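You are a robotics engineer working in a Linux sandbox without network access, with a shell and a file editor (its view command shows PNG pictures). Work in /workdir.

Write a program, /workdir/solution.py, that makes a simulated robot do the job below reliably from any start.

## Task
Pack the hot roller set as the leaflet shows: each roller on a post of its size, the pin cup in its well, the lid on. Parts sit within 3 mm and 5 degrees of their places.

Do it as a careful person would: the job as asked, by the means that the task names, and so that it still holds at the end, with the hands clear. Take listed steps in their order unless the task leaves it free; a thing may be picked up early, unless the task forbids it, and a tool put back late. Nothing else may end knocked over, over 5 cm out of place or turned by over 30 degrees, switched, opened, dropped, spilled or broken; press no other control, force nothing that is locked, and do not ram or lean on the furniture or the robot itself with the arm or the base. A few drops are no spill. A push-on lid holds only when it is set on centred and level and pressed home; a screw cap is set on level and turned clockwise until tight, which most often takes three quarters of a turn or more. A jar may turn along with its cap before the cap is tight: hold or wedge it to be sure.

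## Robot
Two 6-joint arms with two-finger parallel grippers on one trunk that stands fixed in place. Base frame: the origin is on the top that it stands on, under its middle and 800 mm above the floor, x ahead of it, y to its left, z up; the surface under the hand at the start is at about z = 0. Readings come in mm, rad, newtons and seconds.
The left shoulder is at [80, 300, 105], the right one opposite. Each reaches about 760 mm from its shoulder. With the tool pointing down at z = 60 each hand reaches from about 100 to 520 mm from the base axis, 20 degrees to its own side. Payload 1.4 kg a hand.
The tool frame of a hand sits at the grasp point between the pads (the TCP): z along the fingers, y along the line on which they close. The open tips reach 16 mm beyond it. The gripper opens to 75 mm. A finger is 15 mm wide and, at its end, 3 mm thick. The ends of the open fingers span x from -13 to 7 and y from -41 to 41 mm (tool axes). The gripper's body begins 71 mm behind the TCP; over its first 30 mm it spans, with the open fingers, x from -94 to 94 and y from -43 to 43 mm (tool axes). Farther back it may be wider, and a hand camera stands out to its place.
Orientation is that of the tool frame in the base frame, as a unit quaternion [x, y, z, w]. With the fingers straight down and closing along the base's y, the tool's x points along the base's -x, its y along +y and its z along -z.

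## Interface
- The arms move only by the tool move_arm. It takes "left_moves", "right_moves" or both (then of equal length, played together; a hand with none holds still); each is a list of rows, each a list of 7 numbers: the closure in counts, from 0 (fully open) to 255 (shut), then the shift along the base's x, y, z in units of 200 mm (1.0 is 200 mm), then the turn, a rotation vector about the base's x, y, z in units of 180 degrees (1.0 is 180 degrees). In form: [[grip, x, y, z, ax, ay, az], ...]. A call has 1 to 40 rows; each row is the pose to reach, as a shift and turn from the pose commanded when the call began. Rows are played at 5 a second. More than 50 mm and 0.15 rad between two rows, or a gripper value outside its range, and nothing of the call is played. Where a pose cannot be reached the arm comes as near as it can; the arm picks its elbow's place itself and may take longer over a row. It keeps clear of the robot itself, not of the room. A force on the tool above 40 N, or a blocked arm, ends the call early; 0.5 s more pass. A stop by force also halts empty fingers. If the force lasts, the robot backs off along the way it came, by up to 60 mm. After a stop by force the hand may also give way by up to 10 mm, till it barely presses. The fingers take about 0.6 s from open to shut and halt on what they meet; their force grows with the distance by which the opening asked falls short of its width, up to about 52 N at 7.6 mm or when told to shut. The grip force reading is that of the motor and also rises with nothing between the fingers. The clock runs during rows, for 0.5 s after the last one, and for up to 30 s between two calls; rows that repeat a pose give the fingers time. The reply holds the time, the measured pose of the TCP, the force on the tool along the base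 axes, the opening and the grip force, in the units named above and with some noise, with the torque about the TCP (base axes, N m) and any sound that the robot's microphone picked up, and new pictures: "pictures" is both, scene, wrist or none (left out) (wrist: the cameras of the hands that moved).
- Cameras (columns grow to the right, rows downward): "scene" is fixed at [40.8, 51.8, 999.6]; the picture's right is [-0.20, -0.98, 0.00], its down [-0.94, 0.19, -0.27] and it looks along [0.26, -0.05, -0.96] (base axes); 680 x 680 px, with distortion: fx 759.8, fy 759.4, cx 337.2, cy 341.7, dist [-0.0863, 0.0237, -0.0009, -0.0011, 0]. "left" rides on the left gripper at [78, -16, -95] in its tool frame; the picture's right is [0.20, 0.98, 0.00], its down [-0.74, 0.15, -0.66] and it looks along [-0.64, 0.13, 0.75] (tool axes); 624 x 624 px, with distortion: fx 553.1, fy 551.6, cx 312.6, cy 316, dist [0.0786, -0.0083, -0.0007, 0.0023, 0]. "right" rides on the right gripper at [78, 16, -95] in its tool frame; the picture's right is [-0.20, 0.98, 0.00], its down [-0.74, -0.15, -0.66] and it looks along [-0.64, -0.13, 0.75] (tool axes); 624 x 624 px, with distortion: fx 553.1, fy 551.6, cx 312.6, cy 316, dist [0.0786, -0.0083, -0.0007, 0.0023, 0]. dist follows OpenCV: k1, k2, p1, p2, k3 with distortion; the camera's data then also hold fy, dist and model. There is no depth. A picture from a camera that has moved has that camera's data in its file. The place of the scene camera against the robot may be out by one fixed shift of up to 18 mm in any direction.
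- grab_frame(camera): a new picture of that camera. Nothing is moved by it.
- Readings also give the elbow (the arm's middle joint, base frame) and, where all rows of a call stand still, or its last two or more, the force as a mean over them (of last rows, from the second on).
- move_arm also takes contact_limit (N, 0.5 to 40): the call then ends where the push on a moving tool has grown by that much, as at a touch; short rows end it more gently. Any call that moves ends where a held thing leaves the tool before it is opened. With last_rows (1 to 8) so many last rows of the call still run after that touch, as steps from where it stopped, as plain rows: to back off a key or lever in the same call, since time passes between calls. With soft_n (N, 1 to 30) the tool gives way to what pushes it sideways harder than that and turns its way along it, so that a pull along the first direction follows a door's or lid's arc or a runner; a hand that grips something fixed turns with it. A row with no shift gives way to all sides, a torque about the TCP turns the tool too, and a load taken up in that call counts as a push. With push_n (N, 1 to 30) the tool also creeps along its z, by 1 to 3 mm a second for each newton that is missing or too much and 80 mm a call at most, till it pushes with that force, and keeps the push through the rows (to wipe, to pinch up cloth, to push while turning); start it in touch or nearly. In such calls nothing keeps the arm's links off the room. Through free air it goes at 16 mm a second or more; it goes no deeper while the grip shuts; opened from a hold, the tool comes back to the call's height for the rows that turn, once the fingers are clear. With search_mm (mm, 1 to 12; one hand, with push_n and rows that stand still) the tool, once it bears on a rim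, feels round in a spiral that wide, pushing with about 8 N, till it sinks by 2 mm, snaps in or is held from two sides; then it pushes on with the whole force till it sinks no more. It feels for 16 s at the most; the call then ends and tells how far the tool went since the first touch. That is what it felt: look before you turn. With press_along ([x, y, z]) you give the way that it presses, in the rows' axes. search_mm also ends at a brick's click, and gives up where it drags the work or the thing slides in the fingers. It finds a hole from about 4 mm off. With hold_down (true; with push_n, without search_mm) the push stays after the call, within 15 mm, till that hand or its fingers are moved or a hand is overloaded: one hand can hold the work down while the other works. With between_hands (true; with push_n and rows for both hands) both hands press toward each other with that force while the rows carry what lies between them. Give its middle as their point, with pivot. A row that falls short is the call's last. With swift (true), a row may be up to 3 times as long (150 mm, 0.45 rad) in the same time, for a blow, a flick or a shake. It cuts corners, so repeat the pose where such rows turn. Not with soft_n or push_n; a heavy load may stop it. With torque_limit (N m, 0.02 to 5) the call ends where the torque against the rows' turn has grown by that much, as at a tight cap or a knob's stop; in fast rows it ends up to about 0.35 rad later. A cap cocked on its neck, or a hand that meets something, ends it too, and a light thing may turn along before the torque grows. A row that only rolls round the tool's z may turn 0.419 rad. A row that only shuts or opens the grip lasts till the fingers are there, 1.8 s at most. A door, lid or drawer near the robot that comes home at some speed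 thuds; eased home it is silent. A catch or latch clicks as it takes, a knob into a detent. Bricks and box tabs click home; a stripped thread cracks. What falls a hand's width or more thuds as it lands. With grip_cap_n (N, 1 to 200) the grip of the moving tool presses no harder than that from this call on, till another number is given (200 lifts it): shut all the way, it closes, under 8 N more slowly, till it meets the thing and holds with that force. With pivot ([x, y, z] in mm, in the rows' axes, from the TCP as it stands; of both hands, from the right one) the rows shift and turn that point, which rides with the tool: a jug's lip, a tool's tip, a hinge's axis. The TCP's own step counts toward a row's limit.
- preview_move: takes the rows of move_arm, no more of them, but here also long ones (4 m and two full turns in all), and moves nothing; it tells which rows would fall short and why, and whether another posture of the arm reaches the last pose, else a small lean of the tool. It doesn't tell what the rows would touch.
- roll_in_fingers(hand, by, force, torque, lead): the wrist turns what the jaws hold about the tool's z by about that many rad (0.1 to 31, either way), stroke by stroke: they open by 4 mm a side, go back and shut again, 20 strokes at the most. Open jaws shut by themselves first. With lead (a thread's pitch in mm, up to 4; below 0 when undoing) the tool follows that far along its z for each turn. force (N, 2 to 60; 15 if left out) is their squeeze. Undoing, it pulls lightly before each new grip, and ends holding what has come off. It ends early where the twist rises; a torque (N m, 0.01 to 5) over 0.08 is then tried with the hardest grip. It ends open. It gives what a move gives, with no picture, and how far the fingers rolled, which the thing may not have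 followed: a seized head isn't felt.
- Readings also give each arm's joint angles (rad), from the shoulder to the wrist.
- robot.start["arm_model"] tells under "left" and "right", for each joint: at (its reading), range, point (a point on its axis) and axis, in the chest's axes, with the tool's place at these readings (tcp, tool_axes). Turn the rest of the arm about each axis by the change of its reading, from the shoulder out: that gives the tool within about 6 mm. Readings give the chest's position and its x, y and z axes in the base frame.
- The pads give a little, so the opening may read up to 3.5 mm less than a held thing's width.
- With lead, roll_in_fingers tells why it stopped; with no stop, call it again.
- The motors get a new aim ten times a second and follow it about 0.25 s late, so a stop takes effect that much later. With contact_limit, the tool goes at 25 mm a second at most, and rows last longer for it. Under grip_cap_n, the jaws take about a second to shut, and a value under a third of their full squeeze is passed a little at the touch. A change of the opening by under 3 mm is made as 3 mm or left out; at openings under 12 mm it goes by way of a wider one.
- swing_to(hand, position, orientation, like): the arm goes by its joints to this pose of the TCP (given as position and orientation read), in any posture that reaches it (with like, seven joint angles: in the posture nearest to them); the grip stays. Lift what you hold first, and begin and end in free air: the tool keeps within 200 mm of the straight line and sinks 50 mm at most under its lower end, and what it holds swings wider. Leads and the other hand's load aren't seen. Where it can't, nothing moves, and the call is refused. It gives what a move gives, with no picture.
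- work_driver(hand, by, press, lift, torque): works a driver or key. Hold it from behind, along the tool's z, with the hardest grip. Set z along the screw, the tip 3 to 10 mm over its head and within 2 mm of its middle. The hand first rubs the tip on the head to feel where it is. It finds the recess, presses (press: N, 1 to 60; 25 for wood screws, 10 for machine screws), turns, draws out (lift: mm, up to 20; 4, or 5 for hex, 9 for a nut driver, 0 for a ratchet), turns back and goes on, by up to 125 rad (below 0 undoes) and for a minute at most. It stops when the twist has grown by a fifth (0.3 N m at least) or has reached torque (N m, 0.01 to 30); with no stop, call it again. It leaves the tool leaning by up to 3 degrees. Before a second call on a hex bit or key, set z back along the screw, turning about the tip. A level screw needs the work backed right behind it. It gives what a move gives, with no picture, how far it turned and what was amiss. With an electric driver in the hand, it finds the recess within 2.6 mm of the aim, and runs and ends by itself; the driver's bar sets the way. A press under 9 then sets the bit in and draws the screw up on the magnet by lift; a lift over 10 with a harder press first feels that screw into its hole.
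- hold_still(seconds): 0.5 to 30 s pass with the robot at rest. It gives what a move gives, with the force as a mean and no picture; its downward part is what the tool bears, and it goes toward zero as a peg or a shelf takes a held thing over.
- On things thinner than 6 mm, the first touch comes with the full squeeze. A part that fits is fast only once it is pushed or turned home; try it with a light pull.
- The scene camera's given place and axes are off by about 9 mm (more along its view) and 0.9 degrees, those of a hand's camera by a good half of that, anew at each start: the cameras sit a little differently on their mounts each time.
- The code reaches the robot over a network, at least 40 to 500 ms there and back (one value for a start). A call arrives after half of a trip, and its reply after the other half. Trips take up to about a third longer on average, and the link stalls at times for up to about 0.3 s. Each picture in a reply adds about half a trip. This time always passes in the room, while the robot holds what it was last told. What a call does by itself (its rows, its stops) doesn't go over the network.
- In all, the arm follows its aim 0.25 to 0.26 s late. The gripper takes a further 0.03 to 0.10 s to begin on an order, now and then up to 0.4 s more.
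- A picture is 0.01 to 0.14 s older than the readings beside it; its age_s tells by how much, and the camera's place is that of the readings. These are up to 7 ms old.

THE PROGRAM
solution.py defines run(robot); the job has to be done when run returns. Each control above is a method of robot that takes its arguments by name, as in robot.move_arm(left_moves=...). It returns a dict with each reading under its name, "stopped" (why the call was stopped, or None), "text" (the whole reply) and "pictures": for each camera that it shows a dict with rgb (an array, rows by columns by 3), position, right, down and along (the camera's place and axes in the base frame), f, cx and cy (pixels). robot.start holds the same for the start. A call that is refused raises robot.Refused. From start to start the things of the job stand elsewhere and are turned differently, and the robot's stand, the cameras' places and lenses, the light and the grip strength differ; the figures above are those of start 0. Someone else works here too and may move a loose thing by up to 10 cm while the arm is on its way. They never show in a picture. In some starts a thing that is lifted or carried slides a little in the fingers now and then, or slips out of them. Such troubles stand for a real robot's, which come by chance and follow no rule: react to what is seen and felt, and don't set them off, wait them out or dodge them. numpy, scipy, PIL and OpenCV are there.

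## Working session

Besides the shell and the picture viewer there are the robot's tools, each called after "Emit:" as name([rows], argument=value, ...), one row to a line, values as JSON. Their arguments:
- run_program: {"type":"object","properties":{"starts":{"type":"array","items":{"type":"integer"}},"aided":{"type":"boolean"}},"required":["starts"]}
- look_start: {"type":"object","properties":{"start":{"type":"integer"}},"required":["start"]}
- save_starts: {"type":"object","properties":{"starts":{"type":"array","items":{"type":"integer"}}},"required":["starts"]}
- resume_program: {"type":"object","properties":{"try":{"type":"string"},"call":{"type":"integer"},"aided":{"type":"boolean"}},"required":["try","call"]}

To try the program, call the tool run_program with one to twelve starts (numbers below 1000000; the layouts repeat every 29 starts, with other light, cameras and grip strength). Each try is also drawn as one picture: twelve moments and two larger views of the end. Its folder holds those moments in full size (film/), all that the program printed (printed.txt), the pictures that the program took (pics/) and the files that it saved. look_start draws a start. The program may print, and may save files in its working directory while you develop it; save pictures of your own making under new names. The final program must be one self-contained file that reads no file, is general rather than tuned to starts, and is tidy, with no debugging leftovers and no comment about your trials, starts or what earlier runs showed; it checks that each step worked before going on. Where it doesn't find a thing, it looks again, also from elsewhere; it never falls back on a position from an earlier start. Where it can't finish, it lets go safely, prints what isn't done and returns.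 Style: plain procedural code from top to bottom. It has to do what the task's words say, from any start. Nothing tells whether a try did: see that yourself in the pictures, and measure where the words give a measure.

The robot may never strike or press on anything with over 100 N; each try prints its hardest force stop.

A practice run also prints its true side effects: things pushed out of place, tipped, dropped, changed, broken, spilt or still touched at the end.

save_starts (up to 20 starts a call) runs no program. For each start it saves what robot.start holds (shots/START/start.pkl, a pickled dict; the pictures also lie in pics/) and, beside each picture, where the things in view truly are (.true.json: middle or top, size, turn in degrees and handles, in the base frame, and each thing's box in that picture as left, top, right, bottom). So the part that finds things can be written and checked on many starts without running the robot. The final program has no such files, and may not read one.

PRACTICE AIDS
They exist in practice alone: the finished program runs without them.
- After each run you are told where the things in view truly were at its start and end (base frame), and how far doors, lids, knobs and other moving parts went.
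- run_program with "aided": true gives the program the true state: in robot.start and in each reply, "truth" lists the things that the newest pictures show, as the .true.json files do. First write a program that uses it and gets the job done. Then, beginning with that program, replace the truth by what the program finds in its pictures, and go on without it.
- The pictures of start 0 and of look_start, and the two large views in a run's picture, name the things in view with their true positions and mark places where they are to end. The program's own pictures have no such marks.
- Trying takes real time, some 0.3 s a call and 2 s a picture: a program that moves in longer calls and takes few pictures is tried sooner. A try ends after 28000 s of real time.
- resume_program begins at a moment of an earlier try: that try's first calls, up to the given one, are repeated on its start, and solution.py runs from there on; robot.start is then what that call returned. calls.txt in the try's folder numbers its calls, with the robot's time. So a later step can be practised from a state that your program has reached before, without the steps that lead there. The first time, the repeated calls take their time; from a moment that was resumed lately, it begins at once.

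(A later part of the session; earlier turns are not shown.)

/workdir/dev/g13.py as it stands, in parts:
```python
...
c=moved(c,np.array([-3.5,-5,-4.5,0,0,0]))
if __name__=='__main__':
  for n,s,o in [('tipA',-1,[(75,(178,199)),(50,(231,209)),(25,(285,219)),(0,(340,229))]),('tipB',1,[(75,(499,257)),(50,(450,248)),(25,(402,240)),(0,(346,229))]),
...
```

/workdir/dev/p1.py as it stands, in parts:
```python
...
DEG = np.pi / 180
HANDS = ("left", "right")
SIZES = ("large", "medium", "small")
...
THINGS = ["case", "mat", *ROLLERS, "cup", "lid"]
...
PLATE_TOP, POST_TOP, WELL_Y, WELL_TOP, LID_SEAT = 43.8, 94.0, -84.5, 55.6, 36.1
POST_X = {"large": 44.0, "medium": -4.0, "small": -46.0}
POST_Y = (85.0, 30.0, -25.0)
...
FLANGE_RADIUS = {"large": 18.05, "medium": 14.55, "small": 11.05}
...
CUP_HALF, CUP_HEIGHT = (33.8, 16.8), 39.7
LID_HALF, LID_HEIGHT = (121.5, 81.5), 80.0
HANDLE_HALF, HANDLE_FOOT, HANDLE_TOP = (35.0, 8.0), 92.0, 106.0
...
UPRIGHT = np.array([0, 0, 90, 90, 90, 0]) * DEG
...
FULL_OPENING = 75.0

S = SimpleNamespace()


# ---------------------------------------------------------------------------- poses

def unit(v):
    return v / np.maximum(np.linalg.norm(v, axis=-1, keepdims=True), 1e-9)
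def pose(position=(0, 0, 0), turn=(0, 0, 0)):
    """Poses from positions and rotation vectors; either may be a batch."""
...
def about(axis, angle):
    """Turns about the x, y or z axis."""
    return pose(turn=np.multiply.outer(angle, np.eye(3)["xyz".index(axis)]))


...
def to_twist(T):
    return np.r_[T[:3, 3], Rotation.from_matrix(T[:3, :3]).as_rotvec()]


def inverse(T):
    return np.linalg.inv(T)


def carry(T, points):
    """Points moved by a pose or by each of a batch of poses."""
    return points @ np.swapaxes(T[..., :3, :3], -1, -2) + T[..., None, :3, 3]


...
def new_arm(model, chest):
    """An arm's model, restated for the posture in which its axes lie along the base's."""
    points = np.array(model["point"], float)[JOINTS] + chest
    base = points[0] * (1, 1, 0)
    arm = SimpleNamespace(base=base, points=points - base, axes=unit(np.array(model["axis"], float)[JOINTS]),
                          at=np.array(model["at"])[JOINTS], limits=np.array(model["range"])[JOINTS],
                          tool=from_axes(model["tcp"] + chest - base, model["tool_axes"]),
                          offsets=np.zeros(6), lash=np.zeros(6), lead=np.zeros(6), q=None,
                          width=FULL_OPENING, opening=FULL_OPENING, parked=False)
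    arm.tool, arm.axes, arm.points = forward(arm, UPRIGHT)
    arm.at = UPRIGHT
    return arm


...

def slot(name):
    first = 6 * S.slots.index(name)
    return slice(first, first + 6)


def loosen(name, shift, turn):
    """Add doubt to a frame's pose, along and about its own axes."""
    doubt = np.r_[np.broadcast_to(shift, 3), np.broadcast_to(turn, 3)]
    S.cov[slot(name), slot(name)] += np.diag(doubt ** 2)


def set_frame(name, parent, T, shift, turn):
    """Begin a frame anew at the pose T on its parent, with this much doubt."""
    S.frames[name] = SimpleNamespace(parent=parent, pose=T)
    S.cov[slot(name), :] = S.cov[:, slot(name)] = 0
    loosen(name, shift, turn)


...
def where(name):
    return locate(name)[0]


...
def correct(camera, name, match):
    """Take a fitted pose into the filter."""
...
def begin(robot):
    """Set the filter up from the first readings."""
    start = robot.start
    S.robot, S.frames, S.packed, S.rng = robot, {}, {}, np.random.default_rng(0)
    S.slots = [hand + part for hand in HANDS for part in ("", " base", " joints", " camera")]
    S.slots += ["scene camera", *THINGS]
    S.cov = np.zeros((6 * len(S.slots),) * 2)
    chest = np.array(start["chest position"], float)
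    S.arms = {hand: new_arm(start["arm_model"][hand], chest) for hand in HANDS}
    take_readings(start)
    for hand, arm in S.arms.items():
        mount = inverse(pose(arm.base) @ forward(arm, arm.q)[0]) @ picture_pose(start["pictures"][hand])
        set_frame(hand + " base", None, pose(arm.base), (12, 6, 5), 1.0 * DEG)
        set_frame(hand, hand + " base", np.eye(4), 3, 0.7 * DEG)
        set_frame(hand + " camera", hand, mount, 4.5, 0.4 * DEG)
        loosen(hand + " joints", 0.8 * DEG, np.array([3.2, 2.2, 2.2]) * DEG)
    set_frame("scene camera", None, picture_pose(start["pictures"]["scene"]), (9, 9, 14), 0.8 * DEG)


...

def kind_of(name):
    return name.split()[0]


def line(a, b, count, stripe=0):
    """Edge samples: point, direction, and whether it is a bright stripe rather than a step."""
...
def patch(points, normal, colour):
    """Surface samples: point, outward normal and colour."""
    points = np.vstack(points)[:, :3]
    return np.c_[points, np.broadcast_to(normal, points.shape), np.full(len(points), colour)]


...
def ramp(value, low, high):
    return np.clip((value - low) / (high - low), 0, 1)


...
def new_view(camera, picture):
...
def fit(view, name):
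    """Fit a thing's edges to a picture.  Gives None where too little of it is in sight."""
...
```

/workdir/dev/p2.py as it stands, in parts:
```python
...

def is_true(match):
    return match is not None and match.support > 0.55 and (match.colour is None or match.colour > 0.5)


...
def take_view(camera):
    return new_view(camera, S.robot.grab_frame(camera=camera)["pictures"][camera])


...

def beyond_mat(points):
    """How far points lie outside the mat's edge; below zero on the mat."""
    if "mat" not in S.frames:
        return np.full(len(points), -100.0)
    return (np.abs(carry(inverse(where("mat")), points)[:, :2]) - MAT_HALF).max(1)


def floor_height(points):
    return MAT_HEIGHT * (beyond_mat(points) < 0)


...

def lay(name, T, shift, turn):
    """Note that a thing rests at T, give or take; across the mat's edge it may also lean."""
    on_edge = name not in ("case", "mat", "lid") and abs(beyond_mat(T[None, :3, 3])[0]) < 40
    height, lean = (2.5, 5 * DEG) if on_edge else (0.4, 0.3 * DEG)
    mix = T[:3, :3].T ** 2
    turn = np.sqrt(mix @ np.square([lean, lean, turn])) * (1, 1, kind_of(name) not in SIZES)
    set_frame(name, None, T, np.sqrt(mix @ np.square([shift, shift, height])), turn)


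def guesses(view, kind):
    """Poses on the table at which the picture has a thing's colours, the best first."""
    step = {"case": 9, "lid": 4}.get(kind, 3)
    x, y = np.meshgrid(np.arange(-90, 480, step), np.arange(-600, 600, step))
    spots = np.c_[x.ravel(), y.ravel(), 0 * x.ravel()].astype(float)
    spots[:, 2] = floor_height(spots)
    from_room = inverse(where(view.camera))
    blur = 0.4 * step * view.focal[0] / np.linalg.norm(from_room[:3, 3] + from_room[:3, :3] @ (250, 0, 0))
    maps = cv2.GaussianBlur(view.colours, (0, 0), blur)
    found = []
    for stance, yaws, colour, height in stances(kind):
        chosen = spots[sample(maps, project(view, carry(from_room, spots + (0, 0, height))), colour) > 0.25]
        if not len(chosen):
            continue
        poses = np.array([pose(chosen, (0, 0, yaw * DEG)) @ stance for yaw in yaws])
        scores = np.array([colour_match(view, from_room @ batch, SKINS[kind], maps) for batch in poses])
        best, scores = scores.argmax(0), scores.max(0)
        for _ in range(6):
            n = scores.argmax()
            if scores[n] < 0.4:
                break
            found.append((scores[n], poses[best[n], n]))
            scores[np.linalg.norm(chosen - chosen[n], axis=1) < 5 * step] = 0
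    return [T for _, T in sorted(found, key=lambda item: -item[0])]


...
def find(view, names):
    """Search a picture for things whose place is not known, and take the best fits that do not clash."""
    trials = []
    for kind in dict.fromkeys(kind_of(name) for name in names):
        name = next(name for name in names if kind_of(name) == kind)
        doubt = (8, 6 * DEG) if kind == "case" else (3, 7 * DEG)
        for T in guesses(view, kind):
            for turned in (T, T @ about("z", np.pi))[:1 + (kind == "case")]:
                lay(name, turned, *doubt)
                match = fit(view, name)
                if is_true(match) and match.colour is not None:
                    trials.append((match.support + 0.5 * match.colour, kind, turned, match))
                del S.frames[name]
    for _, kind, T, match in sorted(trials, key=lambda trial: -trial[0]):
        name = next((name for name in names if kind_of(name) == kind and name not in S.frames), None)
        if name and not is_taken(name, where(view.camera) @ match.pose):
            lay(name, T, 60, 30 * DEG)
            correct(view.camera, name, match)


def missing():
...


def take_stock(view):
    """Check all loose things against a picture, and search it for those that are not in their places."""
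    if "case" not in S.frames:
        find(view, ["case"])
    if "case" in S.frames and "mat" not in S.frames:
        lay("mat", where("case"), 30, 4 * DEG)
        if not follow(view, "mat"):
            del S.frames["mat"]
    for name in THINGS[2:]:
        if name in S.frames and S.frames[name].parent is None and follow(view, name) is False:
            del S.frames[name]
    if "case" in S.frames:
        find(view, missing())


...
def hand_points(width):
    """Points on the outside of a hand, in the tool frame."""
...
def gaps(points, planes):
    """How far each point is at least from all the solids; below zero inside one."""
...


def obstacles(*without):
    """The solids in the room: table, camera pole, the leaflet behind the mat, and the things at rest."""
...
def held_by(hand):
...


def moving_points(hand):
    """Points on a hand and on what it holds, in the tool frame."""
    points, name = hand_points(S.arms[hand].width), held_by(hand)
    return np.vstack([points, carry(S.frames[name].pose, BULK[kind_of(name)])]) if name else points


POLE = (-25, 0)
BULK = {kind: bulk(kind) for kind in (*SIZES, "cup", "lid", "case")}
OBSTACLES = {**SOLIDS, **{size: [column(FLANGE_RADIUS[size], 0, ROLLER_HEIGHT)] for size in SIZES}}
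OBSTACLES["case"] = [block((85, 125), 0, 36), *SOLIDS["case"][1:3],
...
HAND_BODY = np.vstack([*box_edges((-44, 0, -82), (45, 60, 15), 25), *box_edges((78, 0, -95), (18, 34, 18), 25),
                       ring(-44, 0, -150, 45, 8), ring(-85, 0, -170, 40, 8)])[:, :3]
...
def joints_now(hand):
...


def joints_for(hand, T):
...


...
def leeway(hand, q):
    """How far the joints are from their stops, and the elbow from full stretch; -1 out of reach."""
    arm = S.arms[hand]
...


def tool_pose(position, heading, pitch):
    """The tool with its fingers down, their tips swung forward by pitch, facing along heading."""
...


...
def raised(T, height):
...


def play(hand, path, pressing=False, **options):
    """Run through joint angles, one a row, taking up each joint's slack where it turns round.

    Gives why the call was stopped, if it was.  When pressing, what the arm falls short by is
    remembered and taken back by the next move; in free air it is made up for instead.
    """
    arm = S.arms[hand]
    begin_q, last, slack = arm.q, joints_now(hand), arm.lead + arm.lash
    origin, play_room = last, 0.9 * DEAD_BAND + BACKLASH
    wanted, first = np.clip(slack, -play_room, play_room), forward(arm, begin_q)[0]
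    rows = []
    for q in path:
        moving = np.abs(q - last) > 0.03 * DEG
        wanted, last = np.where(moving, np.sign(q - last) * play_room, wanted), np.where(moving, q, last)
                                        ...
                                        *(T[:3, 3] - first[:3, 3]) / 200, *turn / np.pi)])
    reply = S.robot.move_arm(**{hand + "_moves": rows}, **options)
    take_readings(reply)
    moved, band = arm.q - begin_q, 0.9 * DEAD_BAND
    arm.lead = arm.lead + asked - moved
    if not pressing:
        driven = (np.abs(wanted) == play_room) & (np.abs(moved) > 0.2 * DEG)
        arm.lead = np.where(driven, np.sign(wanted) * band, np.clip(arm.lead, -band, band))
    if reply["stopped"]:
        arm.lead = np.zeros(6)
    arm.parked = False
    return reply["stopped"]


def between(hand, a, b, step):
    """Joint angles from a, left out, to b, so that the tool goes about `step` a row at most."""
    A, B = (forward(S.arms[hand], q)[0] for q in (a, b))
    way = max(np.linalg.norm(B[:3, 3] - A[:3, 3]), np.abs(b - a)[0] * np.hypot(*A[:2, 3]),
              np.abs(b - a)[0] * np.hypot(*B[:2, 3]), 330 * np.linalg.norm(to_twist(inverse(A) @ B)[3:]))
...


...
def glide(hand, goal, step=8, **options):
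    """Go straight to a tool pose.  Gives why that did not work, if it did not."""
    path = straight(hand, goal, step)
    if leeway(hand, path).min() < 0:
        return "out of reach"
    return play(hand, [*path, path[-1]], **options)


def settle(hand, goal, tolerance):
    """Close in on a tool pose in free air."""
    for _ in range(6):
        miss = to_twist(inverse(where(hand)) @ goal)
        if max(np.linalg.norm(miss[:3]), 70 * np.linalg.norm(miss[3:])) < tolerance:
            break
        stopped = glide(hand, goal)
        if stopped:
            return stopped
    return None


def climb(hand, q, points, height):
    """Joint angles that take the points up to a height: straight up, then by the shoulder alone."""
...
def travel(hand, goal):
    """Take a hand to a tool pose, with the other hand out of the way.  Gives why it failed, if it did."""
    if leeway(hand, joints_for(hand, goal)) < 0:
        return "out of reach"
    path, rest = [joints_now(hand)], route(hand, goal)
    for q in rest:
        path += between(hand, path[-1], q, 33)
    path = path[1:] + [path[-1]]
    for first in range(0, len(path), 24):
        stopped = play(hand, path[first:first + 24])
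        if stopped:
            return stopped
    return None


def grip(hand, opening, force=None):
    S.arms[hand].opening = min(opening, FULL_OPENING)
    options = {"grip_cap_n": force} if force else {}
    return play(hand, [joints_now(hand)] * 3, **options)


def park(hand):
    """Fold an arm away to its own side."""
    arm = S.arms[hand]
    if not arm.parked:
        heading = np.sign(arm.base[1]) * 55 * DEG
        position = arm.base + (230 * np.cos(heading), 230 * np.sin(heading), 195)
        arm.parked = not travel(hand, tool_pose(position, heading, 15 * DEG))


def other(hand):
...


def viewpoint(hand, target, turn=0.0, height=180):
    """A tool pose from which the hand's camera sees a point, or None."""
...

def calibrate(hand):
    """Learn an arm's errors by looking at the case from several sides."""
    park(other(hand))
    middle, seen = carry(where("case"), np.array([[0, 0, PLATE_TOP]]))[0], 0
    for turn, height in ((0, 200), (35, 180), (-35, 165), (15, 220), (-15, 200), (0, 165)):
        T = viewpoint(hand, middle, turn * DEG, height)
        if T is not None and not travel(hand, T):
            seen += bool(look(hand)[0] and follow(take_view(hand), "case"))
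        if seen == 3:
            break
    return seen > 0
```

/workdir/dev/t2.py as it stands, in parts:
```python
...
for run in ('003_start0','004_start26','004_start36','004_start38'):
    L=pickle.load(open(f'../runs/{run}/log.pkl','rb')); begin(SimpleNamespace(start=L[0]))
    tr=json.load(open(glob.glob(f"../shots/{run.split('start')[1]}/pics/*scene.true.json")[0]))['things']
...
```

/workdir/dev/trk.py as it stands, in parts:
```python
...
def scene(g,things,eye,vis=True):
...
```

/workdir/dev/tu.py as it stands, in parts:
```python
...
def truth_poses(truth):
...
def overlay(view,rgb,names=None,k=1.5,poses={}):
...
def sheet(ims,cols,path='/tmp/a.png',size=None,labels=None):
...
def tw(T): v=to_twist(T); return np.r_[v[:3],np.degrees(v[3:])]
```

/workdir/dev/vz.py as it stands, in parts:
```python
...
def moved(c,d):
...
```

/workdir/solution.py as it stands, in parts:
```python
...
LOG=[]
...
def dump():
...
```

```bash
cd /workdir/dev; python3 - <<'E'
s=open('p1.py').read()
s=s.replace('''S = SimpleNamespace()
''','''S = SimpleNamespace()


class Setback(Exception):
    """A step did not work out."""
''')
s=s.replace('''    doubt = np.r_[np.broadcast_to(shift, 3), np.broadcast_to(turn, 3)]
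    S.cov''','''    doubt = np.r_[np.broadcast_to(shift, 3), np.broadcast_to(turn, 3)]
    doubt[5] *= kind_of(name) not in SIZES
    S.cov''')
s=s.replace('''def kind_of(name):
    return name.split()[0]


''','').replace('''def slot(name):''','''def kind_of(name):
    return name.split()[0]


def slot(name):''')
s=s.replace("width=FULL_OPENING, opening=FULL_OPENING, parked=False)","width=FULL_OPENING, opening=FULL_OPENING, parked=False, calibrated=False)")
open('p1.py','w').write(s)
s=open('p2.py').read()
a=s.index("def is_true(match):"); b=s.index("def beyond_mat")
s=s[:a]+'''def is_true(name, match):
    least = 0.5 if name == "mat" else 0.55
    return match is not None and match.support > least and (match.colour is None or match.colour > 0.5)


def allow(name, shift, turn):
    """Allow that a thing has moved: any way in a hand, else over the table, or leaning across the mat's edge."""
    if S.frames[name].parent is not None:
        return loosen(name, shift, turn)
    T = where(name)
    on_edge = name not in ("case", "mat", "lid") and abs(beyond_mat(T[None, :3, 3])[0]) < 40
    height, lean = min(shift, 3) * (0.8 if on_edge else 0.12), min(turn, 6 * DEG) * (1 if on_edge else 0.05)
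    mix = T[:3, :3].T ** 2
    return loosen(name, np.sqrt(mix @ np.square([shift, shift, height])), np.sqrt(mix @ np.square([lean, lean, turn])))


def lay(name, T, shift, turn):
    set_frame(name, None, T, 0, 0)
    allow(name, shift, turn)


def follow(view, name, *allowances):
    """Correct the filter by one thing, allowing ever more (shift, turn) till it fits.

    Gives True where it was seen, False where it is not in its place, None where that is out of sight.
    """
    before, verdict = S.cov.copy(), None
    for shift, turn in allowances or [(0, 0)]:
        allow(name, shift, turn * DEG)
        match = fit(view, name)
        if is_true(name, match):
            correct(view.camera, name, match)
            return True
        verdict = verdict if match is None else False
        S.cov = before.copy()
    return verdict


def take_view(camera):
    return new_view(camera, S.robot.grab_frame(camera=camera)["pictures"][camera])


def look(camera, skip=None):
    """Take a picture and set its camera by the things at rest.  Notes what it shows of each."""
    view = take_view(camera)
    view.shows = {name: follow(view, name) for name in THINGS
                  if name != skip and name in S.frames and S.frames[name].parent not in HANDS}
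    return view


'''+s[b:]
a=s.index("def lay(name, T, shift, turn):\n    \"\"\"Note"); b=s.index("def guesses")
s=s[:a]+s[b:]
s=s.replace("if is_true(match) and match.colour is not None:","if is_true(name, match) and match.colour is not None and match.support > 0.6:")
s=s.replace('''        lay("mat", where("case"), 30, 4 * DEG)
        if not follow(view, "mat"):''','''        lay("mat", where("case"), 3, 0.5 * DEG)
        if not follow(view, "mat", (5, 1), (20, 3), (50, 6)):''')
s=s.replace("S.frames[name].parent is None and follow(view, name) is False","S.frames[name].parent is None and follow(view, name, (1, 1), (5, 5)) is False")
s=s.replace("hand_points(S.arms[hand].width), held_by(hand)","hand_points(max(S.arms[hand].width, S.arms[hand].opening)), held_by(hand)")
s=s.replace('''    Gives why the call was stopped, if it was.  When pressing, what the arm falls short by is
    remembered and taken back by the next move; in free air it is made up for instead.
''','''    When pressing, what the arm falls short by is remembered and taken back by the next move;
    in free air it is made up for instead.
''')
s=s.replace('''    if reply["stopped"]:
        arm.lead = np.zeros(6)
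    arm.parked = False
    return reply["stopped"]
''','''    arm.parked = False
    if reply["stopped"]:
        arm.lead = np.zeros(6)
        raise Setback(reply["stopped"])
    name = held_by(hand)
    if name and arm.width < GRIP_WIDTH[kind_of(name)] - 7:
        raise Setback(f"the {name} has left the fingers")
''')
s=s.replace('''    """Go straight to a tool pose.  Gives why that did not work, if it did not."""
''','').replace('''        return "out of reach"
    return play(hand, [*path, path[-1]], **options)''','''        raise Setback("out of reach")
    play(hand, [*path, path[-1]], **options)''').replace('''        stopped = glide(hand, goal)
        if stopped:
            return stopped
    return None
''','''        glide(hand, goal)
''').replace('''    """Take a hand to a tool pose, with the other hand out of the way.  Gives why it failed, if it did."""
''','').replace('''        return "out of reach"
    path, rest''','''        raise Setback("out of reach")
    path, rest''').replace('''        stopped = play(hand, path[first:first + 24])
        if stopped:
            return stopped
    return None
''','''        play(hand, path[first:first + 24])
''').replace("    return play(hand, [joints_now(hand)] * 3, **options)","    play(hand, [joints_now(hand)] * 3, **options)").replace("        arm.parked = not travel(hand, tool_pose(position, heading, 15 * DEG))","        travel(hand, tool_pose(position, heading, 15 * DEG))\n        arm.parked = True")
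a=s.index("def calibrate(hand):")
s=s[:a]+'''def call_up(hand):
    """Clear the table for a hand; the first time, learn its arm's errors by looking at the case."""
    park(other(hand))
    arm, seen = S.arms[hand], 0
    for turn, height in ((0, 200), (35, 180), (-35, 165), (15, 220), (-15, 200), (0, 165)):
        if arm.calibrated:
            break
        T = viewpoint(hand, carry(where("case"), np.array([[0, 0, PLATE_TOP]]))[0], turn * DEG, height)
        if T is not None:
            travel(hand, T)
            seen += bool(look(hand).shows["case"])
            arm.calibrated = seen == 3
    if not arm.calibrated and not seen:
        raise Setback(f"the {hand} hand's camera does not find the case")
    arm.calibrated = True
'''
s=s.replace('''POLE = (-25, 0)
''','''POLE = (-25, 0)
GRIP_WIDTH = {"cup": 2 * CUP_HALF[1], "lid": 2 * HANDLE_HALF[1], **{size: 2 * FLANGE_RADIUS[size] for size in SIZES}}
''')
open('p2.py','w').write(s)
E
cat > p3.py <<'E'


# ---------------------------------------------------------------------------- planning

ENTRY = {"cup": WELL_TOP - PLATE_TOP, "lid": PLATE_TOP - LID_SEAT, **dict.fromkeys(SIZES, POST_TOP - PLATE_TOP)}
SQUEEZE = {"cup": 18, "lid": 45, **dict.fromkeys(SIZES, 28)}
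APPROACH, HOVER = 40, 18


def seats(kind):
    """The free places in the case for a kind of thing, in the case's frame."""
    places = [(POST_X[kind], y, PLATE_TOP) for y in POST_Y] if kind in SIZES else [
        (0, WELL_Y, PLATE_TOP) if kind == "cup" else (0, 0, LID_SEAT)]
    return [pose(place, (0, 0, 90 * DEG * (kind == "lid"))) for place in places if place not in S.packed.values()]


def symmetries(kind):
    return about("z", np.arange(0, 360, 10 if kind in SIZES else 180) * DEG)


def holds(kind):
    """Tool poses in a thing's frame by which it can be held, from all pitches."""
    if kind not in SIZES:
        return tool_pose((0, 0, 33 if kind == "cup" else 100.5), 0, np.arange(-35, 36, 5) * DEG)
    pitch = np.arange(-175, 181, 5) * DEG
    height = 31 + 19 * np.clip(np.cos(pitch) / 0.8, -1, 1)
    short = (20 - FLANGE_RADIUS[kind]) * ramp(np.abs(np.sin(pitch)), 0.6, 0.75)
    return tool_pose(np.outer(height, (0, 0, 1)), 0, pitch) @ pose(np.outer(-short, (0, 0, 1)))


def strain(hand, tools, name, gap, rise):
    """How awkward it is to bring a hand down to each tool pose from `rise` above; inf where it cannot be done."""
    cost = np.full(tools.shape[:-2], np.inf)
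    fair = (tools[..., 2, 2] < -0.3) & (np.abs(tools[..., 2, 1]) < 0.25)
    q = joints_for(hand, tools[fair])
    margin = np.minimum(leeway(hand, q), leeway(hand, joints_for(hand, raised(tools[fair], rise))))
    fair[fair] = margin > 0.06
    q, margin, tools = q[margin > 0.06], margin[margin > 0.06], tools[fair]
    if len(tools):
        points = carry(tools, hand_points(GRIP_WIDTH[kind_of(name)] + 2 * gap))
        tips = np.arange(points.shape[1]) < points.shape[1] - len(HAND_BODY)
        room = (gaps(points, obstacles(name)) - np.where(tips, 0, 4)).min(1)
        cost[fair] = ((np.arccos(-tools[:, 2, 2].clip(-1, 1)) / (25 * DEG)) ** 2 + (tools[:, 2, 1] / 0.08) ** 2
                      + ((q[:, 4] - UPRIGHT[4]) / (30 * DEG)) ** 2 + (q[:, 5] / (90 * DEG)) ** 2
                      + (np.maximum(0.22 - margin, 0) / 0.1) ** 2
                      + np.where(room > 1, (np.maximum(8 - room, 0) / 3) ** 2, np.inf))
    return cost


def access(name, places, gap, rise):
    """The strain for each hand, place, hold and symmetry."""
    kind = kind_of(name)
    tools = np.array(places)[:, None, None] @ symmetries(kind) @ holds(kind)[:, None]
    return np.array([strain(hand, tools, name, gap, rise) for hand in HANDS])


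def free_places(name):
    """Open places on the table at which a thing can be set down to take it anew."""
    kind = kind_of(name)
    x, y = np.meshgrid(np.arange(80, 400, 20), np.arange(-300, 301, 20))
    spots = np.c_[x.ravel(), y.ravel(), 0 * x.ravel()].astype(float)
    spots[:, 2] = floor_height(spots)
    half = {"lid": LID_HALF[0] + 25, "cup": 38}.get(kind, 22)
    room = np.min([gaps(spots + (0, 0, z), obstacles(name, "mat")[1:]) for z in (15, 35)], 0) - half
    merit = np.minimum(room, 45) - np.abs(spots[:, 1]) / 10 - np.abs(spots[:, 0] - 160) / 20
    merit[(room < 12) | (np.abs(beyond_mat(spots)) < half)] = -np.inf
    places = []
    while len(places) < (8 if kind in SIZES else 36) and merit.max() > -np.inf:
        best = spots[merit.argmax()]
        places += [pose(best, (0, 0, yaw * DEG)) for yaw in range(0, 180, 180 if kind in SIZES else 30)]
        merit[np.linalg.norm(spots - best, axis=1) < 70] = -np.inf
    return places


def plan(name):
    """The hand, hold and finger gap with which to take a thing, and where to set it down if no seat can be reached."""
    kind = kind_of(name)
    finish = access(name, [where("case") @ seat for seat in seats(kind)], 3.5, ENTRY[kind] + HOVER).min((1, 3))
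    best = None
    for gap, penalty in ((9, 0), (4, 4)):
        taking = access(name, [where(name)], gap, APPROACH)[:, 0] + penalty
        taking += 0.4 * np.array([S.arms[hand].parked for hand in HANDS])[:, None, None]
        onward, places = finish[:, None], [None]
        if (taking.min(2) + finish).min() > 14:
            spare = free_places(name)
            if spare:
                spots = access(name, spare, 9, APPROACH).min(3)
                later = (spots + finish[:, None]).min((0, 2))
                onward, places = np.concatenate([onward, spots + later[:, None] + 8], 1), [None, *spare]
        total = taking[:, None] + onward[..., None]
        hand, place, hold, turn = np.unravel_index(total.argmin(), total.shape)
        if total.min() < (best.cost if best else np.inf):
            best = SimpleNamespace(name=name, cost=total.min(), hand=HANDS[hand], gap=gap, stop_at=places[place],
                                   hold=symmetries(kind)[turn] @ holds(kind)[hold])
        if best and best.cost < 4:
            break
    if best is None:
        raise Setback(f"neither hand can get at the {name}")
    return best


# ---------------------------------------------------------------------------- taking and placing

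def take(job):
    """Take a thing as planned and lift it.  Gives False, with nothing touched, where it has been moved."""
    name, hand, kind = job.name, job.hand, kind_of(job.name)
    call_up(hand)
    S.arms[hand].opening = GRIP_WIDTH[kind] + 2 * job.gap
    planned = where(name) @ job.hold
    travel(hand, raised(planned, APPROACH))
    view = look(hand, skip=name)
    if not follow(view, name, (1.5, 1.5), (7, 6)):
        del S.frames[name]
        find(view, [name])
        return False
    if np.linalg.norm((where(name) @ job.hold - planned)[:3, 3]) > 12:
        return False
    settle(hand, raised(where(name) @ job.hold, APPROACH - 10), 2.5)
    glide(hand, where(name) @ job.hold)
    settle(hand, where(name) @ job.hold, 1.2)
    grip(hand, 0, SQUEEZE[kind])
    if not -6 < S.arms[hand].width - GRIP_WIDTH[kind] < 3:
        raise Setback(f"the fingers closed to {S.arms[hand].width:.0f} mm on the {name}")
    in_hand = inverse(where(hand)) @ where(name)
    off_centre = (in_hand @ job.hold)[1, 3]
    set_frame(name, hand, pose((0, -off_centre, 0)) @ in_hand, 1.5, 1.5 * DEG)
    glide(hand, raised(where(hand), 25))
    return True


def choose(name, places, rise):
    """Of some places for a held thing, the easiest one's number and the turn to give the thing there."""
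    frame, kind = S.frames[name], kind_of(name)
    cost = strain(frame.parent, np.array(places)[:, None] @ symmetries(kind) @ inverse(frame.pose), name, 3.5, rise)
    place, turn = np.unravel_index(cost.argmin(), cost.shape)
    return (place, symmetries(kind)[turn]) if np.isfinite(cost.min()) else (None, None)


def tool_for(name, T, height=0.0):
    """The tool pose that brings a held thing to so much above the pose T."""
    return raised(T, height) @ inverse(S.frames[name].pose)


def height_over(name, T):
    return (inverse(T) @ where(name))[2, 3]


def look_in_hand(name):
    view = look(S.frames[name].parent)
    if not follow(view, name, (1, 1), (4, 5), (9, 14)):
        raise Setback(f"the {name} is not seen in the fingers")
    return view


def let_go(name, parent):
    """Open the fingers a little, and leave the thing on its new parent."""
    hand, T = S.frames[name].parent, where(name)
    set_frame(name, parent, inverse(where(parent)) @ T, 1.0, 1 * DEG)
    grip(hand, GRIP_WIDTH[kind_of(name)] + 7)
    path = climb(hand, joints_now(hand), np.zeros((1, 3)), where(hand)[2, 3] + APPROACH)
    play(hand, [q for a, b in zip([joints_now(hand), *path], path) for q in between(hand, a, b, 9)])


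def set_down(name, places):
    """Stand a held thing on the table."""
    hand = S.frames[name].parent
    place, turn = choose(name, places, 25) if places else (None, None)
    if place is None:
        raise Setback(f"no place to set the {name} down")
    T = places[place] @ turn
    travel(hand, tool_for(name, T, 25))
    look_in_hand(name)
    settle(hand, tool_for(name, T, 6), 1.0)
    glide(hand, tool_for(name, T, -1.5), 3, pressing=True)
    let_go(name, None)
    lay(name, T, 3, 3 * DEG)


def seat(name):
    """Bring a held thing home in the case.  Gives False where it cannot get there as it is held."""
    hand, kind = S.frames[name].parent, kind_of(name)
    free, entry = seats(kind), ENTRY[kind]
    place, turn = choose(name, [where("case") @ T for T in free], entry + HOVER)
    if place is None:
        return False

    def home():
        return where("case") @ free[place] @ turn

    travel(hand, tool_for(name, home(), entry + HOVER))
    look_in_hand(name)
    settle(hand, tool_for(name, home(), entry + 5), 1.5)
    for _ in range(4):
        look_in_hand(name)
        settle(hand, tool_for(name, home(), entry + 3), 0.5)
        glide(hand, tool_for(name, home(), max(entry - 12, -2)), 3, pressing=True)
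        if height_over(name, home()) < entry - 5:
            break
        glide(hand, tool_for(name, home(), entry + 5))
    else:
        raise Setback(f"the {name} does not go in")
    if entry > 12:
        glide(hand, tool_for(name, home(), -1.5), 6, pressing=True)
    let_go(name, "case")
    view = look(hand, skip=name)
    seen = follow(view, name, (1, 1), (4, 3))
    miss = to_twist(inverse(home()) @ where(name))
    if not seen or np.linalg.norm(miss[:3]) > 3 or np.linalg.norm(miss[3:5]) > 4 * DEG:
        raise Setback(f"the {name} does not sit right")
    S.packed[name] = tuple(free[place][:3, 3])
    return True


def survey():
    for hand in HANDS:
        park(hand)
    take_stock(take_view("scene"))


def pack(kind):
    """Pack one thing of a kind."""
    for _ in range(6):
        loose = [name for name in THINGS if kind_of(name) == kind and name not in S.packed]
        if any(name not in S.frames for name in loose):
            survey()
        job = max((plan(name) for name in loose if name in S.frames), key=lambda job: job.cost)
        if take(job):
            if job.stop_at is not None:
                set_down(job.name, [job.stop_at])
            elif seat(job.name):
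                return
            else:
                set_down(job.name, free_places(job.name))


def run(robot):
    begin(robot)
    for hand in HANDS:
        view = new_view(hand, robot.start["pictures"][hand])
        match = fit(view, hand)
        if is_true(hand, match):
            correct(view.camera, hand, match)
    take_stock(new_view("scene", robot.start["pictures"]["scene"]))
    survey()
    for name in THINGS[2:]:
        pack(kind_of(name))
    survey()
E
cat > hook.py <<'E'


# ---- development hook
import pickle as _pk, time as _tm, traceback as _tb
_LOG, _TR = [], []
np.set_printoptions(precision=1, suppress=True, linewidth=200)
def _t(*a): _TR.append(f"[{len(_LOG)}] " + ' '.join(str(x) for x in a))
def _tw(T): v = to_twist(T); return np.r_[v[:3], np.degrees(v[3:])]
def _strip(r):
    d = {k: v for k, v in r.items() if k != 'pictures'}
    d['pictures'] = {c: {k: v for k, v in p.items() if k != 'rgb'} for c, p in (r.get('pictures') or {}).items()}
    return d
class _Rob:
    def __init__(s, r): s.r = r; s.start = r.start; s.Refused = r.Refused
    def __getattr__(s, k):
        def f(**a):
            r = getattr(s.r, k)(**a); _LOG.append((k, a, _strip(r)))
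            if r.get('stopped'): _t('STOPPED', r['stopped'])
            return r
        return f
def _wrap(name, show):
    f = globals()[name]
    def g(*a, **k):
        try: r = f(*a, **k)
        except Setback as e:
            if not getattr(e, 'told', 0): _t('SETBACK in', name, e); e.told = 1
            raise
        show(r, *a, **k); return r
    globals()[name] = g
_FIT = []
_wrap('fit', lambda r, v, n: _FIT.append((n, r)))
def _m(n, m): return f"{n[0]}{n[-1]}:{m.count}/{m.support:.2f}/{-1 if m.colour is None else m.colour:.1f}".replace('0.', '.')
def _sh_look(v, cam, skip=None):
    _t('look', cam, 'ok', ' '.join(n[0] + n[-1] for n, s in v.shows.items() if s), 'BAD', ' '.join(_m(n, m) for n, m in _FIT[-len(v.shows):] if m and not is_true(n, m)))
_wrap('look', _sh_look)
def _sh_follow(r, v, n, *al):
    if al and v.camera != 'scene camera' or al and not r: _t('follow', n, r, _m(*_FIT[-1]) if _FIT[-1][1] else None, S.frames[n].parent, _tw(S.frames[n].pose) if S.frames[n].parent not in HANDS else _inhand(n))
def _inhand(n):
    T = S.frames[n].pose; z = T[:3, 2]
    return np.r_[T[:3, 3], np.degrees([np.arctan2(z[0], -z[2]), np.arcsin(z[1])]), np.degrees(np.arcsin(T[1, 0])) * (kind_of(n) not in SIZES)]
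_wrap('follow', _sh_follow)
def _last(h):
    r = next(r for k, a, r in reversed(_LOG) if h + '_force' in r); return f"F{np.array(r[h + '_force'])} w{r[h + '_gripper_width']} t{r['time_s']}"
def _err(h, g): T = where(h); return np.r_[T[:3, 3] - g[:3, 3], np.degrees(to_twist(inverse(g) @ T)[3:])]
_wrap('glide', lambda r, h, g, *a, **k: _t('  glide', 'PRESS' if k.get('pressing') else '', g[:3, 3], 'err', _err(h, g), _last(h)))
_wrap('travel', lambda r, h, g, *a, **k: _t('travel', h, g[:3, 3], 'err', _err(h, g), _last(h)))
_wrap('grip', lambda r, h, *a, **k: _t('grip', a, _last(h)))
_wrap('plan', lambda j, n: _t('plan', n, where(n)[:3, 3], j.hand, f'cost {j.cost:.1f} gap {j.gap} pitch {np.degrees(np.arccos(-j.hold[2, 2])):.0f}', None if j.stop_at is None else _tw(j.stop_at)))
_wrap('take_stock', lambda r, v: _t('stock', v.camera, 'missing', missing(), 'mat' in S.frames))
for _n in ('take', 'seat', 'set_down'): _wrap(_n, lambda r, *a, _n=_n: _t('==', _n, getattr(a[0], 'name', a[0]), r))
_run = run
def run(robot):
    t = _tm.process_time()
    try: _run(_Rob(robot))
    except Exception: _t(_tb.format_exc()); print(_tb.format_exc()[-300:])
    finally:
        _t('packed', len(S.packed), 'cpu', round(_tm.process_time() - t), {n: _tw(where(n)).round(1).tolist() for n in ('case', 'cup', 'lid') if n in S.frames})
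        print('calls', len(_LOG), 'pics', sum(k == 'grab_frame' for k, a, r in _LOG), 'packed', len(S.packed), 'setbacks', sum('SETBACK' in x for x in _TR))
        open('trace.txt', 'w').write('\n'.join(_TR) + '\n'); _pk.dump((_strip(robot.start), _LOG), open('log.pkl', 'wb'))
E
cat > mk.sh <<'E'
#!/bin/bash
cd /workdir/dev; cat p1.py p2.py p3.py $1 hook.py > ../solution.py; python3 -c "import ast;ast.parse(open('../solution.py').read())"
E
chmod +x mk.sh
cat > t7.py <<'E'
exec(open('p1.py').read()); exec(open('p2.py').read()); exec(open('p3.py').read()); exec(open('tu.py').read())
import sys
for i in map(int,sys.argv[1:]):
    s=pickle.load(open(f'../shots/{i}/start.pkl','rb')); tr=json.load(open(glob.glob(f"../shots/{i}/pics/*scene.true.json")[0]))['things']
    begin(SimpleNamespace(start=s)); TT=truth_poses(tr); TT['lid']=TT['case']@pose((0,-265,0))
    for n,T in TT.items(): lay(n,T,1,.01)
    out=[]; t=time.time()
    for k in [kind_of(n) for n in THINGS[2:]]:
        loose=[n for n in S.frames if kind_of(n)==k and n not in S.packed]
        if not loose: continue
        try: j=max((plan(n) for n in loose),key=lambda j:j.cost)
        except Setback as e: out.append(str(e)); continue
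        o=f"{k[0]}{j.hand[0].upper()}{np.degrees(np.arcsin((inverse(j.hold))[0,2]*-1)):.0f}/{j.cost:.1f}"
        if j.stop_at is not None:
            lay(j.name,j.stop_at,1,.01); o+=f"via{tw(j.stop_at)[[0,1,5]].round().tolist()}"; j=plan(j.name); o+=f"{j.hand[0].upper()}{j.cost:.1f}"
        for h in HANDS: S.arms[h].parked=h!=j.hand
        set_frame(j.name,j.hand,inverse(j.hold),1,.01); fr=seats(k); p,turn=choose(j.name,[where('case')@T for T in fr],ENTRY[k]+HOVER)
        set_frame(j.name,'case',fr[p],1,.01); S.packed[j.name]=tuple(fr[p][:3,3]); out.append(o)
    print(i,int(TT['case'][1,3]),f'{time.time()-t:.0f}s',' '.join(out))
E
(python3 t7.py $(seq 0 14) > /tmp/o1 2>&1 &  python3 t7.py $(seq 15 28) > /tmp/o2 2>&1; wait); cat /tmp/o1 /tmp/o2
```

```text
0 -100 21s lL20/1.3 lL25/2.0 lR10/1.1 mL15/1.8 mR15/1.6 mR15/0.9 sL15/1.4 sL20/1.6 sL25/2.4 cR5/3.3 lR15/1.3
1 -150 13s lL25/2.0 lR25/2.4 lR10/0.8 mL20/2.4 mR10/2.3 mR10/0.8 sR20/1.4 sR15/1.0 sR15/1.0 cR0/0.5 lR15/1.7
2 -150 30s lL25/2.0 lR25/2.4 lR10/0.8 mL20/2.4 mR10/0.9 mR10/0.7 sR20/1.4 sR15/1.0 sR15/1.0 cR-5/1.3 lR15/1.7
3 -150 8s lL25/2.0 lR25/2.4 lR10/0.8 mL20/2.4 mR10/0.9 sR20/1.3 sR15/0.9 sR15/1.0 cR5/2.9 lR15/1.7
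4 -150 9s lL25/2.0 lR25/2.4 lR10/0.8 mL20/2.4 mR10/0.9 mR10/0.8 sR20/1.4 sR15/1.0 sR15/1.0 cR0/1.5 lR15/1.7
5 0 9s lL15/0.7 lL15/0.8 lL20/1.3 mL15/0.8 mL15/0.9 mL20/1.6 sL10/0.9 sL15/1.0 sL15/1.1 cR5/1.7 lR15/1.5
6 -50 10s lL15/0.7 lL20/1.3 lR15/1.2 mL15/1.3 mL20/1.6 mR15/1.2 sL15/1.4 sL15/1.0 sL20/1.6 cR0/1.3 lR15/1.2
7 -150 11s lL25/2.0 lR25/2.4 lR10/0.8 mL20/2.4 mR10/0.9 mR10/0.8 sR20/1.4 sR15/1.0 sR15/1.0 cR5/2.9 lR15/1.7
8 -150 10s lL25/2.0 lR25/2.4 lR10/0.8 mL20/2.4 mR10/0.9 mR10/0.8 sL20/2.1 sR20/1.8 sR15/1.0 cR0/0.7 lR15/1.7
9 -50 16s lL15/0.7 lL20/1.3 lR15/1.2 mL15/1.3 mL20/1.6 mL20/2.3 sL15/1.0 sL15/1.0 sL20/1.6 cR5/3.3 lR15/1.2
10 50 9s lL10/0.5 lL15/0.7 lL15/0.8 mL10/0.7 mL15/0.8 mL15/0.9 sL10/0.8 sL10/0.9 sL15/1.0 cR5/1.4 lR20/1.8
11 -150 19s lL25/2.0 lR25/2.4 lR10/0.8 mL20/2.4 mR10/0.9 mR10/0.7 sR20/1.4 sR15/1.0 sR15/1.0 cR5/2.9 lR15/1.7
12 -150 17s lL25/2.0 lR25/2.4 lR10/0.8 mL20/2.3 mR10/0.9 mR10/0.8 sR20/1.4 sR15/1.0 sR15/1.0 cR5/2.9 lR15/1.7
13 0 9s lL15/0.7 lL15/0.8 lL20/1.3 mL15/0.8 mL15/0.9 mL20/1.6 sL10/0.9 sL15/1.0 sL15/1.1 cR5/3.4 lR15/1.5
14 -150 5s lL25/2.0 lR25/2.4 lR10/0.8 mL20/2.4 mR10/0.9 mR10/0.7 sR20/1.4 sR15/1.0 sR15/1.0 cR0/0.5 lR15/1.7
15 -150 21s lL25/2.0 lR25/2.4 lR10/0.8 mL20/2.4 mR10/0.9 mR10/0.8 sR20/1.4 sR15/1.0 sR15/1.0 cR0/0.6 lR15/1.7
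16 -50 13s lL15/0.7 lL20/1.3 lR15/1.2 mL15/1.3 mL20/1.6 mR15/1.2 sL15/1.4 sL15/1.0 sL20/1.6 cR5/3.3 lR15/1.2
17 -150 30s lL25/2.0 lR25/2.4 lR10/0.8 mL20/2.4 mR10/0.9 mR10/0.8 sR20/1.4 sR15/1.0 sR15/1.0 cR25/3.9 lR15/1.7
18 -161 10s lR25/2.0 lR25/2.0 lR10/0.4 mL20/2.7 mR10/0.9 mR10/0.7 sR20/1.3 sR15/1.0 sR15/1.0 cR10/1.6 lR15/1.8
19 50 9s lL10/0.5 lL15/0.7 lL15/0.8 mL10/0.7 mL15/0.8 mL15/0.9 sL10/0.8 sL10/0.9 sL15/1.0 cR0/2.2 lR20/1.8
20 -150 10s lL25/2.0 lR25/2.4 lR10/0.8 mL20/2.4 mR10/0.9 mR10/0.8 sR20/1.4 sR15/1.0 sR15/1.0 cR5/2.9 lR15/1.7
21 -150 10s lL25/2.0 lR25/2.4 lR10/0.8 mL20/2.4 mR10/0.9 mR10/0.8 sR20/1.4 sR15/1.0 sR15/1.0 cR5/2.9 lR15/1.7
22 -100 11s lL20/1.3 lL25/2.0 lR10/1.1 mL15/1.8 mR15/1.2 mR15/0.8 sL15/1.4 sL20/1.6 sL25/2.4 cR5/3.3 lR15/1.3
23 50 9s lL10/0.5 lL15/0.7 lL15/0.8 mL10/0.7 mL15/0.8 mL15/0.9 sL10/0.8 sL10/0.9 sL15/1.0 cR5/1.4 lR20/1.8
24 50 16s lL10/0.5 lL15/0.7 lL15/0.8 mL10/0.7 mL15/0.8 mL15/0.9 sL10/0.8 sL10/0.9 sL15/1.0 cR5/3.8 lR20/1.8
25 -150 10s lL25/2.0 lR25/2.4 lR10/0.8 mL20/2.4 mR10/0.9 mR10/0.7 sR20/1.4 sR15/1.0 sR15/1.0 cR0/0.5 lR15/1.7
26 0 23s lL15/0.7 lL15/0.8 lL20/1.3 mL15/0.8 mL15/0.9 mL20/1.6 sL10/0.9 sL15/1.0 sL15/1.1 cR5/1.3 lR15/1.5
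27 -150 12s lL25/2.0 lR25/2.4 lR10/0.8 mL20/2.4 mR10/0.9 mR10/0.8 sR20/1.4 sR15/1.0 sR15/1.0 cR0/1.1 lR15/1.7
28 50 10s lL10/0.5 lL15/0.7 lL15/0.8 mL10/0.7 mL15/0.8 mL15/0.9 sL10/0.8 sL10/0.9 sL15/1.0 cL10/2.5 lR20/2.2
```

```bash
cd /workdir; dev/mk.sh
```

```text
(no output)
```

Emit:
run_program(starts=[0])

```text
start 0: the program ran to its end; ended at 51 s after 20 calls; force stops 0; side effects: roller large is still touched; picture: runs/006_start0/film.png
truly, at the start (base frame, mm): roller case middle [303.0, -100.0, 52.0], turned -90.0 degrees; large hair roller middle [223.0, 90.0, 36.0], turned -90.0 degrees; large hair roller middle [303.0, 230.0, 36.0], turned -90.0 degrees; large hair roller middle [383.0, 160.0, 36.0], turned -90.0 degrees; medium hair roller middle [223.0, 160.0, 36.0], turned -90.0 degrees; medium hair roller middle [303.0, 90.0, 36.0], turned -90.0 degrees; medium hair roller middle [383.0, 230.0, 36.0], turned -90.0 degrees; small hair roller middle [223.0, 230.0, 36.0], turned -90.0 degrees; small hair roller middle [383.0, 90.0, 36.0], turned -90.0 degrees; small hair roller middle [303.0, 160.0, 36.0], turned -90.0 degrees; pin cup middle [181.0, -30.0, 25.0], turned -180.0 degrees; clear roller lid middle [303.0, -365.0, 58.0], turned -180.0 degrees; grey work mat middle [303.0, -100.0, 3.0], turned -90.0 degrees; roller leaflet middle [567.0, -100.0, 133.0], turned -90.0 degrees
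truly, at the end (base frame, mm): roller case middle [303.0, -100.0, 52.0], turned -90.0 degrees; large hair roller middle [223.0, 90.0, 36.0], turned -90.0 degrees; large hair roller middle [347.0, -17.0, 146.0], turned -120.0 degrees; large hair roller middle [383.0, 160.0, 36.0], turned -90.0 degrees; medium hair roller middle [223.0, 160.0, 36.0], turned -90.0 degrees; medium hair roller middle [303.0, 90.0, 36.0], turned -90.0 degrees; medium hair roller middle [383.0, 230.0, 36.0], turned -90.0 degrees; pin cup middle [181.0, -30.0, 25.0], turned -180.0 degrees; clear roller lid middle [303.0, -365.0, 58.0], turned -180.0 degrees; grey work mat middle [303.0, -100.0, 3.0], turned -90.0 degrees; roller leaflet middle [567.0, -100.0, 133.0], turned -90.0 degrees; polish lid middle [230.0, -740.0, 15.0], turned -90.0 degrees; polish tin middle [230.0, -740.0, 8.0], turned -90.0 degrees; polish dauber middle [220.0, -830.0, 37.0], turned -90.0 degrees; shoe brush middle [325.0, -800.0, 20.0], turned -85.0 degrees
 = f(*a, **k)
             ~^^^^^^^^^
  File "solution.py", line 1214, in seat
    look_in_hand(name)
    ~~~~~~~~~~~~^^^^^^
  File "solution.py", line 1174, in look_in_hand
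    raise Setback(f"the {name} is not seen in the fingers")
<run_path>.Setback: the large roller 2 is not seen in the fingers

calls 20 pics 6 packed 0 setbacks 1
```

```bash
cd /workdir; cat runs/006_start0/trace.txt | cut -c1-190 | grep -v "^ \|Trace" ; grep -n "glide" runs/006_start0/trace.txt | head -0; ls runs/006_start0/pics | grep png | tr '\n' ' '
cat > dev/rp.py <<'E'
"""usage: exec after setting RUN, STOP (call count); replays a try with the solution it ran (or SRC)"""
import pickle, glob, os, sys, numpy as np
from PIL import Image
class Done(BaseException): pass
def replay(run,stop=10**9,src=None,patch=None):
    d=glob.glob(f'/workdir/runs/{run}*')[0]; start,LOG=pickle.load(open(d+'/log.pkl','rb'))
    g={'__name__':'sol'}; exec(open(src or d+'/solution.py').read(),g); exec(open('/workdir/dev/tu.py').read(),g)
    if patch: patch(g)
    files=sorted(glob.glob(d+'/pics/*.png')); q={c:[f for f in files if f.endswith(c+'.png')] for c in('left','right','scene')}
    def fill(r):
        r=dict(r); r['pictures']={c:dict(p,rgb=np.array(Image.open(q[c].pop(0)).convert('RGB'))) for c,p in r['pictures'].items()}
        for c,p in r['pictures'].items(): g['LAST']=(c,p)
        return r
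    class R:
        Refused=RuntimeError; n=0
        def __getattr__(s,k):
            def f(**a):
                if s.n>=min(stop,len(LOG)): raise Done()
                kk,aa,r=LOG[s.n]; s.n+=1
                if kk!=k: print('diverged at',s.n,kk,k); raise Done()
                return fill(r)
            return f
    r=R(); r.start=fill(start)
    try: g['_run'](g['_Rob'](r))
    except (Done,g['Setback']): pass
    g['RUNLOG']=LOG; g['DIR']=d
    return g
E
```

```text
[0] stock scene camera missing [] True
[1] travel left [192.  488.4 195. ] err [-2.   1.3  0.3 -0.8 -0.5  0.1] F[2.1 0.4 2. ] w75.0 t9.2
[2] travel right [ 192.  -488.4  195. ] err [-1.6 -0.9  1.6  0.9 -0.3  0.1] F[ 1.5 -1.1  2.3] w75.0 t13.1
[3] stock scene camera missing [] True
[3] plan large roller 1 [222.4  88.1   5. ] right cost 0.9 gap 9 pitch 10 None
[3] plan large roller 2 [301.8 228.6   5. ] left cost 1.7 gap 9 pitch 20 None
[3] plan large roller 3 [382.3 159.2   5. ] left cost 1.7 gap 9 pitch 20 None
[5] travel left [255.2  17.5 200. ] err [ 0.2  1.7  1.  -0.1 -0.3 -0.4] F[-0.2  1.9 -1.1] w75.0 t21.5
[6] look left ok ce mt ld BAD 
[7] travel left [216.6 -41.2 180. ] err [ 1.9  0.4 -0.4 -0.5 -0.5  0.2] F[0.3 0.4 0.9] w75.0 t25.0
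[8] look left ok ce mt s3 ld BAD 
[9] travel left [332.6  31.5 165. ] err [-0.2  0.2 -1.4 -0.6  0.  -0.1] F[ 2.8 -1.9  1.8] w75.0 t30.2
[10] look left ok ce mt ld BAD 
[11] travel left [303.7 227.2  95. ] err [-1.1 -1.3  4.1 -0.5 -0.5  0.6] F[0.6 0.  1.5] w54.0 t35.9
[12] look left ok mt l3 m3 s2 s3 BAD 
[12] follow large roller 2 True l2:118/.70/.8 None [303.2 228.1   5.    0.    0.    0. ]
[13]   glide  [303.3 228.1  85. ] err [ 0.6 -1.  -1.   0.1  0.5  0.3] F[-0.4 -0.1  1.2] w54.0 t38.0
[14]   glide  [303.3 228.1  55. ] err [ 0.6  1.2 -0.9 -0.3 -0.  -0.2] F[0.8 0.  1.2] w54.0 t39.8
[15]   glide  [303.3 228.1  55. ] err [ 0.2 -0.5  1.5  0.2 -0.2  0.4] F[ 0.1  0.3 -2.3] w54.0 t41.1
[16]   glide  [303.3 228.1  55. ] err [ 0.6 -0.3  0.1 -0.2 -0.1 -0.5] F[1.  0.7 1.5] w54.0 t42.3
[17] grip (0, 28) F[1.  0.1 3.5] w34.6 t44.5
[18]   glide  [303.7 228.1  79. ] err [-1.4  1.2  0.3 -0.1 -0.2  0.3] F[-0.2  0.1 -1.9] w34.6 t46.2
[18] == take large roller 2 True
[19] travel left [348.7 -17.  165.8] err [ 0.4 -2.8 -0.3 -0.1 -0.3 -0.3] F[-1.2  1.6 -1.4] w34.6 t50.5
[20] look left ok ce mt ld BAD 
[20] follow large roller 2 False l2:113/.50/.4 left [ 17.   -0.1  45.9 -19.8   0.1   0. ]
[20] SETBACK in seat the large roller 2 is not seen in the fingers
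<run_path>.Setback: the large roller 2 is not seen in the fingers

[20] packed 0 cpu 9 {'case': [304.6, -102.1, 4.9, -0.0, -0.0, 0.2], 'cup': [182.5, -32.7, 5.1, 1.2, 1.9, 90.0], 'lid': [304.7, -366.9, 4.7, 0.3, 0.2, 0.1]}
000_left.png 000_right.png 000_scene.png 004_scene.png 008_left.png 011_left.png 014_left.png 017_left.png 027_left.png 
```

```bash
cd /workdir; wc -l solution.py; cat runs/006_start0/calls.txt | tr '\n' ';'; cd dev; python3 - <<'E'
from rp import *
g=replay('006'); globals().update(g)
c,p=LAST; v=new_view(c,p); n='large roller 2'
ims=[overlay(v,p['rgb'],[n,'case'])]
allow(n,1,1*DEG); m=fit(v,n); print(fmt(m)); ims.append(overlay(v,p['rgb'],[n],poses={n:m.pose}))
ims.append(np.array(Image.open(DIR+'/pics/017_left.png').convert('RGB')))
sheet(ims,3,size=660)
E
```

```text
1329 solution.py
1 9.2 s move_arm;2 13.1 s move_arm;3 13.3 s grab_frame;4 19.9 s move_arm;5 21.5 s move_arm;6 21.8 s grab_frame;7 25.0 s move_arm;8 25.3 s grab_frame;9 30.2 s move_arm;10 30.5 s grab_frame;11 35.9 s move_arm;12 36.2 s grab_frame;13 38.0 s move_arm;14 39.8 s move_arm;15 41.1 s move_arm;16 42.3 s move_arm;17 44.5 s move_arm;18 46.2 s move_arm;19 50.5 s move_arm;20 50.8 s grab_frame;n111 q0.67 c0.35
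```

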